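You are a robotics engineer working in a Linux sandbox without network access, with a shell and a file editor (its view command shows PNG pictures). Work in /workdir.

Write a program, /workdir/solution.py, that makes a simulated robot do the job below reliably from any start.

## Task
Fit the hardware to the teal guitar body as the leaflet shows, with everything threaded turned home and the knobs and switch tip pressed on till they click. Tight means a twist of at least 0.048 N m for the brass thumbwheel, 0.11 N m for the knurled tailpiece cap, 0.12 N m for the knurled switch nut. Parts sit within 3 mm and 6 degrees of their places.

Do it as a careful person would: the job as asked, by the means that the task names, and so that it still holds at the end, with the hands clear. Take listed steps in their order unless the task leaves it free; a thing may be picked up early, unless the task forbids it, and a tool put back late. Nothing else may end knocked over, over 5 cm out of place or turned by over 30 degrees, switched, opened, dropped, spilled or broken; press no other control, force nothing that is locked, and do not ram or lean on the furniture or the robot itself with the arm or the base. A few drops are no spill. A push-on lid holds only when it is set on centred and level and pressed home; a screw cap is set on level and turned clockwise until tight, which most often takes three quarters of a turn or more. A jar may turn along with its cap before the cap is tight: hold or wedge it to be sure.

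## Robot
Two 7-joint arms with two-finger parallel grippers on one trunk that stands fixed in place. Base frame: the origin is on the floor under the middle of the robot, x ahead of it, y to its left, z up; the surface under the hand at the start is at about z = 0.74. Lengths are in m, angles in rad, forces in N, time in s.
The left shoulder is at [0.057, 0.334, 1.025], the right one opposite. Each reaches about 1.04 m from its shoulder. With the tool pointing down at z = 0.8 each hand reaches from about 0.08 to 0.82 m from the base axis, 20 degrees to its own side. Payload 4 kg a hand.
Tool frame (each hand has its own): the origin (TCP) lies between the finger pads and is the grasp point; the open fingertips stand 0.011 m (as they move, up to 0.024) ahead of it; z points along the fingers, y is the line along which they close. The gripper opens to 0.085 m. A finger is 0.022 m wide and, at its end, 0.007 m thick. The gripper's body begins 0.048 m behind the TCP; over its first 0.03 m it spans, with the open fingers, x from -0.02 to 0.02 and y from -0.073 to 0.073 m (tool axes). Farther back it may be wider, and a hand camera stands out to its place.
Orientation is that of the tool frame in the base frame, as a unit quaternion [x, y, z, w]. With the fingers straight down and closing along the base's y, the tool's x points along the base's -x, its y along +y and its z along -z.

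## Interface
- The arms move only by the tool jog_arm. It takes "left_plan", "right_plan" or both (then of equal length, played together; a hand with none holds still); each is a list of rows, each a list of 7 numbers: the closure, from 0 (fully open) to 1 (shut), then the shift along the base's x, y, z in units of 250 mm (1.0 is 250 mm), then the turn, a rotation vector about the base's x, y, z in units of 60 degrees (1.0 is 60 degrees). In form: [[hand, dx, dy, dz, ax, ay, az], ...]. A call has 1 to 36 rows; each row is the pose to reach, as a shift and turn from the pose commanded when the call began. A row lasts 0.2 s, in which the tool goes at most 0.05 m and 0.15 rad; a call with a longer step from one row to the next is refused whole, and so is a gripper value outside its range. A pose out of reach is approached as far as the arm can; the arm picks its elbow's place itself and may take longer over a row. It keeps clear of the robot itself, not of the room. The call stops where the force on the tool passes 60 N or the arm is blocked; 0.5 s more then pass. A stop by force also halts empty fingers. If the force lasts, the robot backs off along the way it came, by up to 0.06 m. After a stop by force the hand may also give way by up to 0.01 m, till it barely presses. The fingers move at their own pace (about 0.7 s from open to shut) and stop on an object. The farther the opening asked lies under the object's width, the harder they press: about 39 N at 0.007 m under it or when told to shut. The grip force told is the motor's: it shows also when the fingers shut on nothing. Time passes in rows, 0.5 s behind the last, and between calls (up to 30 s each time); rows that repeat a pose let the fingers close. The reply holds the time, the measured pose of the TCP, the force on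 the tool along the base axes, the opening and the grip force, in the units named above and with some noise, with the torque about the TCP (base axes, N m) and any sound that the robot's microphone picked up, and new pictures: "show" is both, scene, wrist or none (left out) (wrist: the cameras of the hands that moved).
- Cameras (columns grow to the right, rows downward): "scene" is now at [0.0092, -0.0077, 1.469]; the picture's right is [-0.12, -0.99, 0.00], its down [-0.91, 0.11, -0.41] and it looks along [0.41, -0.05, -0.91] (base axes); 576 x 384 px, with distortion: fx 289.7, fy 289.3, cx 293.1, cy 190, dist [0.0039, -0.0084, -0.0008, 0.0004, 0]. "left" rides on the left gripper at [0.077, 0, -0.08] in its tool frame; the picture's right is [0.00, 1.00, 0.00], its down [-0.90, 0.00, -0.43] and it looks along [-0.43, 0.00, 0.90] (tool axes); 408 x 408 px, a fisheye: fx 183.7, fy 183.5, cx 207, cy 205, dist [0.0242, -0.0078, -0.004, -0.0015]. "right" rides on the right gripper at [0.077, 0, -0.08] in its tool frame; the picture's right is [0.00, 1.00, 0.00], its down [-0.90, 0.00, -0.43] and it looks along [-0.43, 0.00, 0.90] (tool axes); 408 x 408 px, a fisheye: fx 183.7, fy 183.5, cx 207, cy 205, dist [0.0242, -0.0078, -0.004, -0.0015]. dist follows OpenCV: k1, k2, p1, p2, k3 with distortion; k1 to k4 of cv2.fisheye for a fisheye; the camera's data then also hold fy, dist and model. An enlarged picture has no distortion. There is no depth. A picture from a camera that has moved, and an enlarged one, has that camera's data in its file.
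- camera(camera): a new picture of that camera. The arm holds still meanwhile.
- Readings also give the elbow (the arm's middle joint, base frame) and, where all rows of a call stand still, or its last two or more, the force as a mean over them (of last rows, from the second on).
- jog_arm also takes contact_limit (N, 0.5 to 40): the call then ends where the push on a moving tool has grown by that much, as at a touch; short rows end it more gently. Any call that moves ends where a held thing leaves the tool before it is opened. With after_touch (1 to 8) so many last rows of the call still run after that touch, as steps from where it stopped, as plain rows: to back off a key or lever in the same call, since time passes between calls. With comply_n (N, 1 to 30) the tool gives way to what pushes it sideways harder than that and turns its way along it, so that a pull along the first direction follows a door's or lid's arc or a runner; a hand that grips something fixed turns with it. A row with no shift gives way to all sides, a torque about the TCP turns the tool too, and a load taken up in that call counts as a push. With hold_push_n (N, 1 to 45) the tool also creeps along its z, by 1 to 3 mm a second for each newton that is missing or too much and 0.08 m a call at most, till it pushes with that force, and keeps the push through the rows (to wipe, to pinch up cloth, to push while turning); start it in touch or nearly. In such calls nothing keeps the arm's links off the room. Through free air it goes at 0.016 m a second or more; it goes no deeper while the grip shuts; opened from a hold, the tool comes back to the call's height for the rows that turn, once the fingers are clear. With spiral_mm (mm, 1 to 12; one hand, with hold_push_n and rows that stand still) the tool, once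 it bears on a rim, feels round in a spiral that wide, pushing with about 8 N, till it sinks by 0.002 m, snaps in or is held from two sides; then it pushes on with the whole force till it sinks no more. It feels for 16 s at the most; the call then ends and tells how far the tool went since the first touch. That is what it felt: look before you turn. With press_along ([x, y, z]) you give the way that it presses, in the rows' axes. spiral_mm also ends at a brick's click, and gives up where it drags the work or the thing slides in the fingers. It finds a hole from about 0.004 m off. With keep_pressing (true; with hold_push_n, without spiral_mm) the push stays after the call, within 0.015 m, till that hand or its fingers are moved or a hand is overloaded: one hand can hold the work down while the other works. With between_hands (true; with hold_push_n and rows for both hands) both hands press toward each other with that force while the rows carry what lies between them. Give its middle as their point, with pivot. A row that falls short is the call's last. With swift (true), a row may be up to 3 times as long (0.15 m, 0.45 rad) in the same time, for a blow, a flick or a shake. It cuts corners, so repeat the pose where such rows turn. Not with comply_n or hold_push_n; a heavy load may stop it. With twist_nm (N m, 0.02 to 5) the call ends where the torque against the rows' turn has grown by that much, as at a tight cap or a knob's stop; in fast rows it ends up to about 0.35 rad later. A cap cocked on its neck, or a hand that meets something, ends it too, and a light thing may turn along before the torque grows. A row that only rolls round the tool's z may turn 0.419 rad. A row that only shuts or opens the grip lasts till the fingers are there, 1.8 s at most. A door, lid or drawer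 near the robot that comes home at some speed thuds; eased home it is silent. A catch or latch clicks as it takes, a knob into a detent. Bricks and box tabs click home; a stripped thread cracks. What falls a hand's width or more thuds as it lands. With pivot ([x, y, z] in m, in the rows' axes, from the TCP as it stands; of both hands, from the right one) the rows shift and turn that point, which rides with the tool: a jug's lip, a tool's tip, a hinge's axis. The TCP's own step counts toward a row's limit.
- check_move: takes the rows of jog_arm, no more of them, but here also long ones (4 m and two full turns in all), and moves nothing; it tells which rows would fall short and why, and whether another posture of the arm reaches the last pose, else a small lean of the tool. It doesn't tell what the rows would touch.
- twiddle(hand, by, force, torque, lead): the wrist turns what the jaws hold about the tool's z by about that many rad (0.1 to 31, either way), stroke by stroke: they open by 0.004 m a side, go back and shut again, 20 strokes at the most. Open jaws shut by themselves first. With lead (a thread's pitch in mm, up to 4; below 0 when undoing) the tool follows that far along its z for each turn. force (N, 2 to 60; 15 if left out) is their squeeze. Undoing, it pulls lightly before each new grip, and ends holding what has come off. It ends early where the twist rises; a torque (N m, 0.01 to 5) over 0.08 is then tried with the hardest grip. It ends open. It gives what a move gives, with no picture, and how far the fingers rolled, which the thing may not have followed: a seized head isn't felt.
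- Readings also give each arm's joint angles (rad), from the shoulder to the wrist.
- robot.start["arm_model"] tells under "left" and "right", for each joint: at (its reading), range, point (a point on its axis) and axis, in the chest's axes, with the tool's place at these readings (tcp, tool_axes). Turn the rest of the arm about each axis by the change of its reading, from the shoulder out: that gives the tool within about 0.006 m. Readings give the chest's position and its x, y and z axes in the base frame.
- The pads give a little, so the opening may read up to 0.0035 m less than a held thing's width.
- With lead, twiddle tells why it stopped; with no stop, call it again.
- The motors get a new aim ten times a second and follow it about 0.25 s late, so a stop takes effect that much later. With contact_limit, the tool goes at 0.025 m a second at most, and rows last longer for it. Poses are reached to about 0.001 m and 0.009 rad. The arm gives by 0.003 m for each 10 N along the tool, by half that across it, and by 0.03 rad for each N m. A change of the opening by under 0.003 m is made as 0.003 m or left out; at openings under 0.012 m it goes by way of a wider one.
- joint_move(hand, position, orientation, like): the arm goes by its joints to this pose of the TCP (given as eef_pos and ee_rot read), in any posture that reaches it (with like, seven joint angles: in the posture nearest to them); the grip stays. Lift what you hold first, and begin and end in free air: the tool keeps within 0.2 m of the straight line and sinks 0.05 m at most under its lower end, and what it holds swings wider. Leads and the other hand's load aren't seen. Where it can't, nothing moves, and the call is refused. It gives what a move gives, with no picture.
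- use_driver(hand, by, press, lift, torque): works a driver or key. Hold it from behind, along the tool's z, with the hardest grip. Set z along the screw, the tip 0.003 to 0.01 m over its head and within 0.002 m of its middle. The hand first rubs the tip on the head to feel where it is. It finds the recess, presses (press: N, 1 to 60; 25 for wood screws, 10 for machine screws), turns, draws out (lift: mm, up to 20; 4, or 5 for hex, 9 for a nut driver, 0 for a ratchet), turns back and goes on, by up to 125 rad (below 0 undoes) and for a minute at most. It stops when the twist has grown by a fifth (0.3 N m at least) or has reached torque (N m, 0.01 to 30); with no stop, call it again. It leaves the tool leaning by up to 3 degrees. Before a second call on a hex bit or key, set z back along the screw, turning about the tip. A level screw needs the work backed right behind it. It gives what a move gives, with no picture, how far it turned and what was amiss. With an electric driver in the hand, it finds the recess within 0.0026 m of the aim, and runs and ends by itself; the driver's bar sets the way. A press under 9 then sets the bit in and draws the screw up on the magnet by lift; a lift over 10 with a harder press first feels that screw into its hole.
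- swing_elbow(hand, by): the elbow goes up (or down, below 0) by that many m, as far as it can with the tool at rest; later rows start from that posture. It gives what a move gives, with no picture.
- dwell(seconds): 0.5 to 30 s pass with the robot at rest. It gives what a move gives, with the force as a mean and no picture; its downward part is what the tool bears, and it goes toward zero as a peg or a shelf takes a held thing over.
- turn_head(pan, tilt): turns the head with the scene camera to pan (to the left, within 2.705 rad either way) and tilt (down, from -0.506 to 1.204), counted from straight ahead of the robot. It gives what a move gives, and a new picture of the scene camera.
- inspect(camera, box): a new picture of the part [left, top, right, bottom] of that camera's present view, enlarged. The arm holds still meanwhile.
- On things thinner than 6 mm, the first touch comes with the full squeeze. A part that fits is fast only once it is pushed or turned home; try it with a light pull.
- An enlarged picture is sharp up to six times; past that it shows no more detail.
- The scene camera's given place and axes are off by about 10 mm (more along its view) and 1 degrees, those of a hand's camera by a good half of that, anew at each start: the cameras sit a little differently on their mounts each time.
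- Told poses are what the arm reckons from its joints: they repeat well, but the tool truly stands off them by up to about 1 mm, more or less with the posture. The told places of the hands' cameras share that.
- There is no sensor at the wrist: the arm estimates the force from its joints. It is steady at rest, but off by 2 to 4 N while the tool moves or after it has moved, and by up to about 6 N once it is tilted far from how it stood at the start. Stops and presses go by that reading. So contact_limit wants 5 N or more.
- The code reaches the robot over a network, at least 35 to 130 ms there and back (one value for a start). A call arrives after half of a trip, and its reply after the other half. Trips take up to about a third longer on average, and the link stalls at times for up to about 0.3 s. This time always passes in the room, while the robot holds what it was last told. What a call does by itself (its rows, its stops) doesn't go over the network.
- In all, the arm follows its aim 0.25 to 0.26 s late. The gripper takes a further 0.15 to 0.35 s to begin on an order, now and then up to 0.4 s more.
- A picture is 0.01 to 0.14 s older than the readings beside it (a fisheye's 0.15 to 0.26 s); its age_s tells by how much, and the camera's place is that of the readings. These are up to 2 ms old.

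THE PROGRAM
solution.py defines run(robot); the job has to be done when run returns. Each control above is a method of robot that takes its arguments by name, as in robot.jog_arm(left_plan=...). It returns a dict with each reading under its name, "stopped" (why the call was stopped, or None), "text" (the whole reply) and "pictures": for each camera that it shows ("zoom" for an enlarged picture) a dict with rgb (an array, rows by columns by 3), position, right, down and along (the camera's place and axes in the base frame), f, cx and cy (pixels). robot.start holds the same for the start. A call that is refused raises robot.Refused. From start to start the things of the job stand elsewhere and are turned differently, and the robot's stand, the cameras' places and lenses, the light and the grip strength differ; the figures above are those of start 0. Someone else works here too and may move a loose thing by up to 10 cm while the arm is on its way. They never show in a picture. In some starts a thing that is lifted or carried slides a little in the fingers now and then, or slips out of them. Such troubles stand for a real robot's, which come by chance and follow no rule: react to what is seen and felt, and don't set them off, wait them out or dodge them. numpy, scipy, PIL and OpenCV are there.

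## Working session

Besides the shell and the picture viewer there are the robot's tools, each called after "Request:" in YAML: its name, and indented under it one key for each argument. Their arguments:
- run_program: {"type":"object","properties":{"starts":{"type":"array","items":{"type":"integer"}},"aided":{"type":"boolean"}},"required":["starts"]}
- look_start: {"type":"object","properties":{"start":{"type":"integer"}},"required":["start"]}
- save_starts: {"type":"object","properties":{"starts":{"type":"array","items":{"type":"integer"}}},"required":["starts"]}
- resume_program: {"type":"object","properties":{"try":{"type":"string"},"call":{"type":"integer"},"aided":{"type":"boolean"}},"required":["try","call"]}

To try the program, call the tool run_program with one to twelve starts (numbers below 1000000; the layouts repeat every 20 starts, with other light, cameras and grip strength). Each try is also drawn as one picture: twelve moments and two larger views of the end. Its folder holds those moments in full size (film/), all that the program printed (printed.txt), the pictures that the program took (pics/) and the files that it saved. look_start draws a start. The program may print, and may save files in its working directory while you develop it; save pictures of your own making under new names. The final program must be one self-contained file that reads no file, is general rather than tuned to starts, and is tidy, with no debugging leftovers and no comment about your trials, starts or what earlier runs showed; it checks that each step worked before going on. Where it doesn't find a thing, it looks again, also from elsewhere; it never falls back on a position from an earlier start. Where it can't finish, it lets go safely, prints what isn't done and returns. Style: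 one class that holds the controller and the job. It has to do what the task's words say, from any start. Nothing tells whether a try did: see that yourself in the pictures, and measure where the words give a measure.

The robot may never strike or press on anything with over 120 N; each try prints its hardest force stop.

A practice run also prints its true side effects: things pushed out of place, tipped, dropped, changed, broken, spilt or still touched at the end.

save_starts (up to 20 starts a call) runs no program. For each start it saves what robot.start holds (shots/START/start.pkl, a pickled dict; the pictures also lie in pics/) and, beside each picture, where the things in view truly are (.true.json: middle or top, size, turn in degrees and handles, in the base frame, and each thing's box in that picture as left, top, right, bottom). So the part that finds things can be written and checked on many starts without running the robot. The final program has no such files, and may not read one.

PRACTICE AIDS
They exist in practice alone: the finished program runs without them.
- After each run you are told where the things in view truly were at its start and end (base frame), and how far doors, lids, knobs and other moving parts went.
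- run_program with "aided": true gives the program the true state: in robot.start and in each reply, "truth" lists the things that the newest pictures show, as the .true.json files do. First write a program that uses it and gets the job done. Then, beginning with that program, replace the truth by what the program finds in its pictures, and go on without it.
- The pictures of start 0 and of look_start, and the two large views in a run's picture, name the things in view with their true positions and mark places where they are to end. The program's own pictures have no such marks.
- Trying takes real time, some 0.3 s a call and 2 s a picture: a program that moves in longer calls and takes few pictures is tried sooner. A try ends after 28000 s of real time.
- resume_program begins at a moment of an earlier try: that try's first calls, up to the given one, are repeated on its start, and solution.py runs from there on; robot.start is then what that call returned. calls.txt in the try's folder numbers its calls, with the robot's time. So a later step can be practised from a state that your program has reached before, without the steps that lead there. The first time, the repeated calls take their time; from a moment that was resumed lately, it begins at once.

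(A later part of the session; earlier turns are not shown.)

```bash
cd /workdir && cat src/find.py; cat offl.py; cat exp7.py; cat seed.py
```

```text
# ---------------------------------------------------------------- searching the bench
#
# A chart lays pictures from several places flat on the bench. An edge at some height falls on the same spot
# from all of them only in the chart's layer for that height.

MARGIN = 60


def chart_of(views, low, high, level):
    low, size = np.floor(low) - MARGIN, np.ceil(np.subtract(high, low)).astype(int) + 2 * MARGIN
    x, y = np.meshgrid(*(low[i] + np.arange(2 * size[i], dtype=np.float32) / 2 for i in (0, 1)), indexing="ij")
    ground, stations = np.dstack([x, y, np.full_like(x, level)]), {}
    for view in views:
        M = inverse(view.camera)
        rows, columns = np.nonzero(in_frame(view.lens, project(view.lens, apply(M, ground[::16, ::16]))))
        if not len(rows):
            continue
        part = tuple(slice(max(16 * v.min() - 16, 0), 16 * v.max() + 32) for v in (rows, columns))
        pixels = project(view.lens, apply(M, ground[part]))
        flat, seen = Record(image=sample(view.image, pixels), grain=view.grain), in_frame(view.lens, pixels, 4)
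        fields = stations.setdefault(view.stop, (view.camera[:3, 3], np.zeros((8, *size), np.float32)))[1]
        for k in range(8):
            field = (edge_field(flat, -k * math.pi / 8, 2) * seen)[::2, ::2]
            kept = fields[k, part[0].start // 2:, part[1].start // 2:][:field.shape[0], :field.shape[1]]
            np.maximum(kept, field, out=kept)
    for _, fields in stations.values():
        fields -= 0.6 * np.stack([cv2.GaussianBlur(f, (0, 0), 4) for f in fields])
    return Record(low=low, size=size, level=level, stations=list(stations.values()), layers={})


def layer(chart, z):
    if z not in chart.layers:
        total = np.zeros((8, *chart.size), np.float32)
        for eye, fields in chart.stations:
            scale = (eye[2] - chart.level) / (eye[2] - z)
            x, y = (eye[:2] - chart.low) * (1 - scale)
            for k in range(8):
                total[k] += cv2.warpAffine(fields[k], np.array([[scale, 0, y], [0, scale, x]]), tuple(chart.size[::-1]),
                                           flags=cv2.INTER_LINEAR | cv2.WARP_INVERSE_MAP)
        chart.layers[z] = (total * (120 / len(chart.stations))).astype(np.int8)
    return chart.layers[z]


def match(chart, points, tangents, margin):
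    """For each spot of the chart, how well it shows these edges when they are shifted there."""
    rows, columns = chart.size - 2 * margin
    total = np.zeros((rows, columns), np.int16)
    bins = np.round(np.arctan2(tangents[:, 1], tangents[:, 0]) * 8 / math.pi).astype(int) % 8
    for (i, j), z, k in zip(np.round(points[:, :2]).astype(int) + margin, np.round(points[:, 2] / 2) * 2, bins):
        total += layer(chart, z)[k, i:i + rows, j:j + columns]
    return total * np.float32(1 / (120 * len(points)))


def best_matches(chart, points, tangents, turns, count, apart, margin=np.array([MARGIN, MARGIN])):
    best, which = np.full(chart.size - 2 * margin, -1, np.float32), np.zeros(chart.size - 2 * margin, int)
    for n, M in enumerate(turns):
        score = match(chart, apply(M, points), tangents @ M[:3, :3].T, margin)
        np.putmask(which, score > best, n)
        np.maximum(best, score, out=best)
    found = []
    for _ in range(count):
        i, j = np.unravel_index(best.argmax(), best.shape)
        found.append(shift(*(chart.low + margin + (i, j))) @ turns[which[i, j]])
        cv2.circle(best, (int(j), int(i)), int(apart), -1, -1)
    return found


def middle_of(kind, T):
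    return apply(T, (0, 0, kind.height / 2))


def outline_of_solids(solids, T):
    return apply(T, np.vstack([rim_samples(s, k, 3.0)[0] for s in solids if not s.hollow for k in range(len(s.z))]))


def outline_of(kind, T):
    """Points on a part's outer edges."""
    if not hasattr(kind, "outline"):
        kind.outline = outline_of_solids(kind.solids, np.eye(4))
    return apply(T, kind.outline)


def filling_of(kind, T):
    """Points all through a part."""
    points = lattice(*kind.half, kind.height / 2, min(kind.half[1] / 7, kind.height / 4)) + (0, 0, kind.height / 2)
    return apply(T, points[inside(kind.solids, points, -0.7)][::3])


def tilt_of(T):
    return math.acos(min(1.0, max(-1.0, T[2, 2])))


def resting(kind, tilt):
    """A part tipped about its length, with its middle over the origin and its lowest point at height 0."""
    T = spin(x=math.radians(tilt)) @ shift(z=-kind.height / 2)
    return shift(z=-outline_of(kind, T)[:, 2].min()) @ T


def seen_from_above(kind, T, count=56):
    """The nearly level edges that a part shows from above."""
    eye = apply(inverse(T), (0, 0, 2000))
    points, tangents = all_edges(kind.solids, eye, 1.0)
    keep = ~hidden(kind.solids, points, eye, -0.4) & (np.abs(tangents @ T[2, :3]) < 0.6)
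    pick = np.unique(np.linspace(0, keep.sum() - 1, count).astype(int))
    return apply(T, points[keep][pick]), tangents[keep][pick] @ T[:3, :3].T


def candidates(chart, kind, tilt, floors, count):
    """The likeliest places for a kind of part in one way of resting."""
    rest = resting(kind, tilt)
    points, tangents = seen_from_above(kind, rest)
    span = 180 if not kind.round else 360 if tilt % 180 else 1
    turns = [shift(z=z) @ spin(z=a) for z in floors for a in np.radians(np.arange(0, span, 15 if kind.round else 3))]
    return [T @ rest for T in best_matches(chart, points, tangents, turns, count, max(kind.half[1], 6))]


def showing(views, kind, T):
    """From each place, the view that shows a part best, and another if it is cut off in that."""
    points, ranked = outline_of(kind, T), {}
    for view in views:
        seen = apply(inverse(view.camera), points)
        share, sharpness = in_frame(view.lens, project(view.lens, seen)).mean(), view.lens.fx / max(seen[0, 2], 1)
        if share > 0.2 and sharpness > 0.7:
            ranked.setdefault(view.stop, []).append((share * sharpness, share, view))
    ranked = [sorted(some, key=lambda entry: -entry[0]) for some in ranked.values()]
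    return [entry[2] for some in ranked for entry in some[:1 if some[0][1] > 0.85 else 2]]


def fit_part(kind, T, views, level=False, reaches=(3, 2.2, 1.5, 1, 0.7), others=()):
    """A part's pose fitted to views from where it is roughly known, and how well they bear it out."""
    centre = shift(*middle_of(kind, T))
    link, found = inverse(centre) @ T, {"thing": centre}
    spread = np.array([4, 4, 1, 3e-4, 3e-4, 0.1] if level else [4, 4, 4, 0.2, 0.2, 0.1])
    stiffness = np.diag(spread ** -2.0)
    if kind.round:
        stiffness[3:, 3:] += 1e6 * np.outer(T[:3, 2], T[:3, 2])
    for some in (reaches[:2], reaches[2:]):
        seen = [sight(view, kind.solids, found["thing"] @ link, ("thing", link), 1.2 if kind.round else 2.5, others)
                for view in views]
        found = adjust(seen, found, {"thing": (centre, stiffness)}, some)
    return found["thing"] @ link, support(seen, found)


def colour_of(kind, T, views):
    """A part's red, green and blue in the view that shows it with the least glare."""
    points, colours = filling_of(kind, T), [np.full(3, 255.0)]
    for view in views:
        pixels = project(view.lens, apply(inverse(view.camera), points))
        if in_frame(view.lens, pixels).mean() > 0.2:
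            colours.append(np.median(sample(view.image, pixels[in_frame(view.lens, pixels)]), axis=0))
    return min(colours, key=sum) + 1


def off_colour(kind, colour):
    """From 0 if a colour suits a kind of part, to 1 if it can't be one."""
    (low, high), value = np.array(TONES[kind.tone]).T, np.array([colour[0] / 250, *(colour[1:] / colour[0])])
    return float(min(np.maximum(np.maximum(low - value, value - high), 0).sum() / 0.15, 1))


def lying_level(kind, T, tilt, floor):
    """The pose nearest to T in which a part rests squarely on a floor."""
    way = heading(T[:3, 2]) + math.pi / 2 if 0 < tilt < 180 else heading(T[:3, 0])
    return shift(*middle_of(kind, T)[:2], floor) @ spin(z=way) @ resting(kind, tilt)


def settle(kind, T, views, floors, others=()):
    """Fits a part from each way in which it may be resting near T: the best pose and its support."""
    tilt = min(kind.rests, key=lambda rest: abs(rest - math.degrees(tilt_of(T))))
    tries = [(T, False)] + [(lying_level(kind, T, tilt, floor), True) for floor in floors if tilt != TIPPED]
    if not kind.round:
        middle = shift(*middle_of(kind, T)[:2], floors[0] + kind.height / 2 + 5)
        flat = inverse(middle) @ lying_level(kind, T, tilt, floors[0] + 5)
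        tries += [(middle @ spin(0.15 * math.cos(a), 0.15 * math.sin(a)) @ flat, False) for a in np.arange(8) * math.pi / 4]
    fits = [(*fit_part(kind, start, views, level, others=others), level) for start, level in tries]
    return max(fits, key=lambda fit: fit[1] + 0.04 * fit[2])[:2]


def overlap(a, b):
    """Whether two parts cover some of the same bench."""
    hulls = [cv2.convexHull(np.float32(outline_of(p.kind, p.pose)[:, :2])) for p in (a, b)]
    return cv2.intersectConvexConvex(*hulls)[0] > 0.2 * min(map(cv2.contourArea, hulls))


def floors_for(kind, floors):
    """The heights at which a kind of part may rest: the flat ones come on little stands."""
    return floors + [floors[0] + BOARD_HEIGHT + STAND_HEIGHT] * (kind.height < 7)


def find_parts(chart, views, wanted, floors, possible):
    """Picks out the wanted kinds of part in a chart, where it is `possible` for them to be."""
    pool = []
    for kind in {kind.name: kind for kind in wanted}.values():
        levels = floors_for(kind, floors) + [floors[0] + 4] * (not kind.round)
        for tilt in kind.rests:
            for T in candidates(chart, kind, tilt, levels, 10 if kind.round else 5):
                part, near = Record(kind=kind, pose=T, levels=levels, settled=False), showing(views, kind, T)
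                if near and off_colour(kind, colour_of(kind, T, near)) < 1:
                    part.pose, part.support = fit_part(kind, T, near)
                    part.doubt = (0.4 * off_colour(kind, colour_of(kind, part.pose, near))
                                  + 0.04 * (tilt > 0) + 0.12 * (tilt == 180) - kind.bonus)
                    pool.append(part)
    found, wanted = [], [kind.name for kind in wanted]
    while pool:
        part = max(pool, key=lambda p: p.support - p.doubt + 0.15 * (not p.settled))
        if not part.settled:
            part.pose, part.support = settle(part.kind, part.pose, showing(views, part.kind, part.pose), part.levels)
            part.settled = True
            continue
        if part.support - part.doubt < 0.38:
            break
        pool = [p for p in pool if p is not part]
        if possible(part.kind, part.pose):
            found.append(part)
            wanted.remove(part.kind.name)
            pool = [p for p in pool if p.kind.name in wanted and not overlap(p, part)]
    return found


def find_board(chart, views, table):
    points, tangents = rim_samples(BOARD[0], 1, 6.0)
    turns = [shift(z=table) @ spin(z=a) for a in np.radians(np.arange(-7, 7.1, 0.7))]
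    T = best_matches(chart, points, tangents, turns, 1, 1, np.array([176, 124]))[0]
    seen = [sight(view, BOARD, T, step=4.0) for view in views]
    found = adjust(seen, {"thing": T}, {"thing": (T, [4, 4, 2, 1e-5, 1e-5, 0.02])}, (2, 1.5, 1, 0.7))
    return found["thing"], support(seen, found)


def prism(points, berth=0.0):
    return cv2.convexHull(np.float32(points[:, :2]))[:, 0], points[:, 2].max(), berth


def find_leaflet(view, body, table):
    """The wedge that the leaflet stands on, as a flight of prisms."""
    T = shift(body[0, 3] + 215, body[1, 3], table)
    seen = [sight(view, LEAFLET, T @ LEAFLET_LEAN, ("stand", LEAFLET_LEAN), 8.0)]
    turns = [spin(z=a) for a in np.radians(np.arange(-18, 18.1, 1))]
    T = best_move(seen, {"stand": T}, "stand", turns, lattice(80, 120, 0, 4.0), 3.0)
    T = adjust(seen, {"stand": T}, {"stand": (T, [5, 5, 2, 1e-4, 1e-4, 0.03])}, (6, 4, 3, 2))["stand"]
    return [prism(apply(T, [(x, y, z + 24) for x in (0.577 * z, 180) for y in (-211, 211)]), 5.0) for z in range(0, 265, 24)]


def find_rag(views, low, high, table):
    """The outline of the red rag, if the views show it within a rectangle."""
    x, y = np.meshgrid(np.arange(low[0], high[0], 4.0), np.arange(low[1], high[1], 4.0), indexing="ij")
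    ground, red = np.dstack([x, y, np.full(x.shape, table + 10)]), np.zeros(x.shape, bool)
    for view in views:
        pixels = project(view.lens, apply(inverse(view.camera), ground))
        r, g, b = (sample(view.image, pixels) + 3).transpose(2, 0, 1)
        red |= (r > 1.6 * g) & (g < 1.35 * b) & in_frame(view.lens, pixels)
    red = cv2.morphologyEx(np.uint8(red), cv2.MORPH_OPEN, np.ones((6, 6), np.uint8)) > 0
    return [prism(ground[red] + UP * RAG_HEIGHT)] if red.any() else []
import sys,pickle,glob,time,subprocess
subprocess.run("cd /workdir; cat src/core.py src/shapes.py src/fit.py $(for f in find motion see grasp job; do [ -f src/$f.py ] && echo src/$f.py; done) devtail.py > /tmp/lib_%d.py"%__import__('os').getpid(),shell=True)
exec(compile(open('/tmp/lib_%d.py'%__import__('os').getpid()).read().replace("open('log.txt', 'w')","__import__('sys').stdout"),'/tmp/lib_%d.py'%__import__('os').getpid(),'exec'))
exec(open('/tmp/seed.py').read())
np.set_printoptions(precision=2,suppress=True,linewidth=170)
cv2.setNumThreads(1)
def unpack(d,corr=None):
    v=Record(**d); v.lens=Record(**v.lens)
    if v.rgb.ndim<3: v.rgb=cv2.imdecode(v.rgb,1)
    v.image,v.grain=prepare(v.rgb)
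    if not hasattr(v,'stop'): v.stop=tuple(np.round(v.told[:3,3]/7))
    if corr is not None: v.camera=v.told@inverse(corr[v.hand])
    return v
def robot_of(s): return Record(start=pickle.load(open(f'/workdir/shots/{s%20}/start.pkl','rb')))
def job_of(s): return seeded(robot_of(s),s)
def load(s):
    d=pickle.load(open(sorted(glob.glob(f'/workdir/runs/0[01]?_start{s}/survey.pkl'))[-1],'rb'))
    return job_of(s),{k:[unpack(v,d['correction']) for v in x] for k,x in d['views'].items()}
def shown(run,name):
    d=pickle.load(open(sorted(glob.glob(f'/workdir/runs/{run}*/{name}*.pkl'))[0],'rb'))
    return restore(GuitarJob(robot_of(0)),d['job']),[unpack(v) for v in d['views']],d['poses']
def draw(v,items,scale=2,col=(255,0,255)):
    im=cv2.resize(v.rgb[:,:,::-1],None,fx=scale,fy=scale,interpolation=cv2.INTER_CUBIC)
    for sol,T in items:
        M=inverse(v.camera)@T; eye=inverse(M)[:3,3]
        P,_=all_edges(sol,eye,1.5); P=P[~hidden(sol,P,eye)]
        for u in project(v.lens,apply(M,P)):
            u=(u+0.5)*scale-0.5
            if abs(u).max()<1e4: cv2.circle(im,(int(u[0]*8),int(u[1]*8)),5,col,-1,cv2.LINE_AA,3)
    return im
def tile(ims,cols,out='/tmp/o.png'):
    H=max(i.shape[0] for i in ims); W=max(i.shape[1] for i in ims)
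    ims=[cv2.copyMakeBorder(i,0,H-i.shape[0],0,W-i.shape[1],0) for i in ims]
    while len(ims)%cols: ims.append(np.zeros((H,W,3),np.uint8))
    cv2.imwrite(out,np.vstack([np.hstack(ims[i:i+cols]) for i in range(0,len(ims),cols)]))
def ortho(views,low,high,z,ppm=1.5,items=(),prisms=()):
    x,y=np.meshgrid(np.arange(high[0],low[0],-1/ppm),np.arange(high[1],low[1],-1/ppm),indexing='ij')
    G=np.dstack([x,y,np.full_like(x,z)]); out=np.zeros(x.shape+(3,),np.uint8)
    for v in sorted(views,key=lambda v:v.lens.fx):
        px=project(v.lens,apply(inverse(v.camera),G)); ok=in_frame(v.lens,px)
        out[ok]=sample(v.rgb,px)[ok][:,::-1]
    eye=views[0].camera[:3,3]
    for name,sol,T in items:
        e=apply(inverse(T),eye); P,_=all_edges(sol,e,2.0); P=apply(T,P[~hidden(sol,P,e)])
        Q=eye+(P-eye)*((z-eye[2])/(P[:,2:]-eye[2]))
        U=np.c_[(high[1]-Q[:,1])*ppm,(high[0]-Q[:,0])*ppm]
        for u in U: cv2.circle(out,(int(u[0]*8),int(u[1]*8)),4,(255,0,255),-1,cv2.LINE_AA,3)
        if len(U): cv2.putText(out,name,(int(U[:,0].min()),int(U[:,1].min())-2),0,0.38,(0,0,160),1,cv2.LINE_AA)
    for o,top,_ in prisms: cv2.polylines(out,[np.int32(np.c_[(high[1]-o[:,1])*ppm,(high[0]-o[:,0])*ppm])],True,(0,200,0),1)
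    return out
TRUTH=pickle.load(open('/workdir/truth.pkl','rb'))
RECT={'left':((-185,200),(315,510)),'right':((-185,-545),(315,-215))}
KINDS=[PAD,SILVER,BLACK,RING,WHEEL,BRIDGE,BAR,CAP,JACK,WASHER,NUT,AMBER,VOLUME,TIP]
PLANS={0:[6,13,14],1:[0,2,4],2:[19,'cap',8,10],7:[12,'cap'],8:[8,15],15:['knob',17,19],16:['cap',8,10],18:[8,12,17],4:['cap',1,3,5],9:['cap',15,16,18],11:[15,16,6],12:[12,0,2,4]}
def run(robot):
    j=seeded(robot); j.park('right'); j.park('left')
    for item in PLANS[j.s]:
        j.note('=====',item)
        if isinstance(item,str):
            p=max([p for p in j.parts if item in p.kind.name and p.pose is not None],key=lambda p:tilt_of(p.pose)); p.last_seen=p.pose[:3,3]; h=p.kind.hand
            def step():
                if p.pose is None: j.search(h,p)
                j.pick(h,p); j.set_down(h); j.locate(p,j.views_round(h,outline_of(p.kind,p.pose),0,14),9)
            j.persist(h,step,lambda:tilt_of(p.pose)<0.1,3)
        else:
            seat=j.seats[item]; h=seat.kind.hand
            if not j.persist(h,lambda:j.fit(h,seat),lambda:seat.done,3): j.persist(h,lambda:j.recover(h),lambda:True,1)
    j.finish()
# seed.py starts... -> /tmp/seed.py with calibration + found parts for dev experiments
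import sys,pickle,glob,base64,zlib,numpy as np
out={}
for s in map(int,sys.argv[1:]):
    d=pickle.load(open(sorted(glob.glob(f'/workdir/runs/0[01]?_start{s}/survey.pkl'))[-1],'rb'))
    st=pickle.load(open(f'/workdir/shots/{s}/start.pkl','rb'))
    R=pickle.load(open(f'/workdir/found/{s}.pkl','rb'))
    out[s]=dict(key=list(st['left_eef_pos'])+list(st['right_eef_pos']),correction={h:v.tolist() for h,v in d['correction'].items()},body=d['body'].tolist(),table=float(d['body'][2,3]-44),
        boards={h:R[h][0].tolist() for h in R},parts=[(p[0],p[1].round(5).tolist()) for h in R for p in R[h][1]])
open('/tmp/seed.py','w').write('SEED='+repr(out)+'''
def seeded(robot,s=None):
    j=GuitarJob(robot); key=np.r_[robot.start['left_eef_pos'],robot.start['right_eef_pos']]
    if s is None: s=min(SEED,key=lambda s:norm(key-SEED[s]['key']))
    d=SEED[s]; j.s=s; j.correction={h:np.array(v) for h,v in d['correction'].items()}; j.body=np.array(d['body']); j.table=d['table']
    j.boards={h:placed(np.array(b),(b[0][3],b[1][3],j.table)) for h,b in d['boards'].items()}
    def clean(T):
        T=np.array(T); u,_,vt=np.linalg.svd(T[:3,:3]); T[:3,:3]=u@vt; return T
    for n,T in d['parts']: next(p for p in j.parts if p.kind.name==n and p.pose is None).pose=clean(T)
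    j.fixtures=[prism(j.body[:3,3]+np.array([(x,y,z+24-44) for x in (190+z*0.577,380) for y in (-220,220)]),5.0) for z in range(0,265,24)]
    return j
''')
```

```bash
cd /workdir && ls runs | tail -30 && for d in runs/017*; do grep -h -B3 "gripped" $d/log.txt | grep -E "gripped|hover \[" | sed -E 's/.*hover.*cost [0-9.]+ \(([0-9.]+), ([0-9.]+)\).*/span \2/; s/.*gripped ([0-9.]+) ([0-9.]+) short ([-0-9.]+).*/w \1 f \2 short \3/' | paste - - ; done | sort | uniq | head -70
```

```text
011_start16
011_start17
011_start18
011_start19
012_start15
012_start2
012_start7
012_start8
013_start1
014_start0
014_start1
014_start16
015_start0
015_start13
015_start14
015_start16
015_start3
016_start7
017_start0
017_start1
017_start11
017_start12
017_start15
017_start16
017_start18
017_start2
017_start4
017_start7
017_start8
017_start9
span 10	w 9.20 f 38.80 short -0.23
span 13.7	w 14.00 f 25.60 short -0.49
span 13.7	w 14.40 f 37.10 short -0.12
span 15.7	w 15.20 f 30.50 short -0.19
span 15.7	w 15.90 f 31.50 short -0.07
span 15.7	w 15.90 f 35.40 short -0.40
span 15.7	w 16.00 f 33.60 short 0.50
span 15.7	w 16.00 f 33.90 short 0.13
span 17.6	w 17.30 f 39.10 short 0.54
span 17.6	w 17.30 f 43.60 short 0.17
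span 17.7	w 14.00 f 25.80 short -0.32
span 17.7	w 17.90 f 36.60 short -0.63
span 17.7	w 18.10 f 31.20 short 0.02
span 23.5	w 22.30 f 43.70 short -0.09
span 23.5	w 22.80 f 25.90 short -0.30
span 23.5	w 22.80 f 33.70 short -0.84
span 23.5	w 22.80 f 33.70 short 0.26
span 23.5	w 23.20 f 38.70 short 0.04
span 23.5	w 23.30 f 43.90 short -0.27
span 23.5	w 23.50 f 38.60 short -0.77
span 23.5	w 23.50 f 43.90 short -0.47
span 23.5	w 23.60 f 33.50 short 0.19
span 23.5	w 23.80 f 36.40 short -0.06
span 32	w 31.30 f 33.70 short 0.07
span 32	w 31.60 f 36.80 short -0.31
span 33.6	w 28.70 f 5.40 short -0.68
span 33.6	w 28.80 f 5.30 short 0.09
span 33.6	w 29.30 f 4.60 short 0.32
span 33.6	w 29.30 f 4.90 short 0.47
span 37.6	w 38.00 f 35.60 short 0.48
span 37.8	w 38.10 f 33.50 short 0.06
span 37.8	w 38.10 f 43.20 short 0.69
span 46.6	w 46.70 f 33.80 short -0.46
span 46.6	w 46.70 f 35.70 short -0.17
span 46.6	w 46.90 f 43.80 short -0.04
w 16.00 f 38.40 short 0.42	w 18.00 f 38.60 short -0.03
w 16.00 f 39.30 short 0.00	
```

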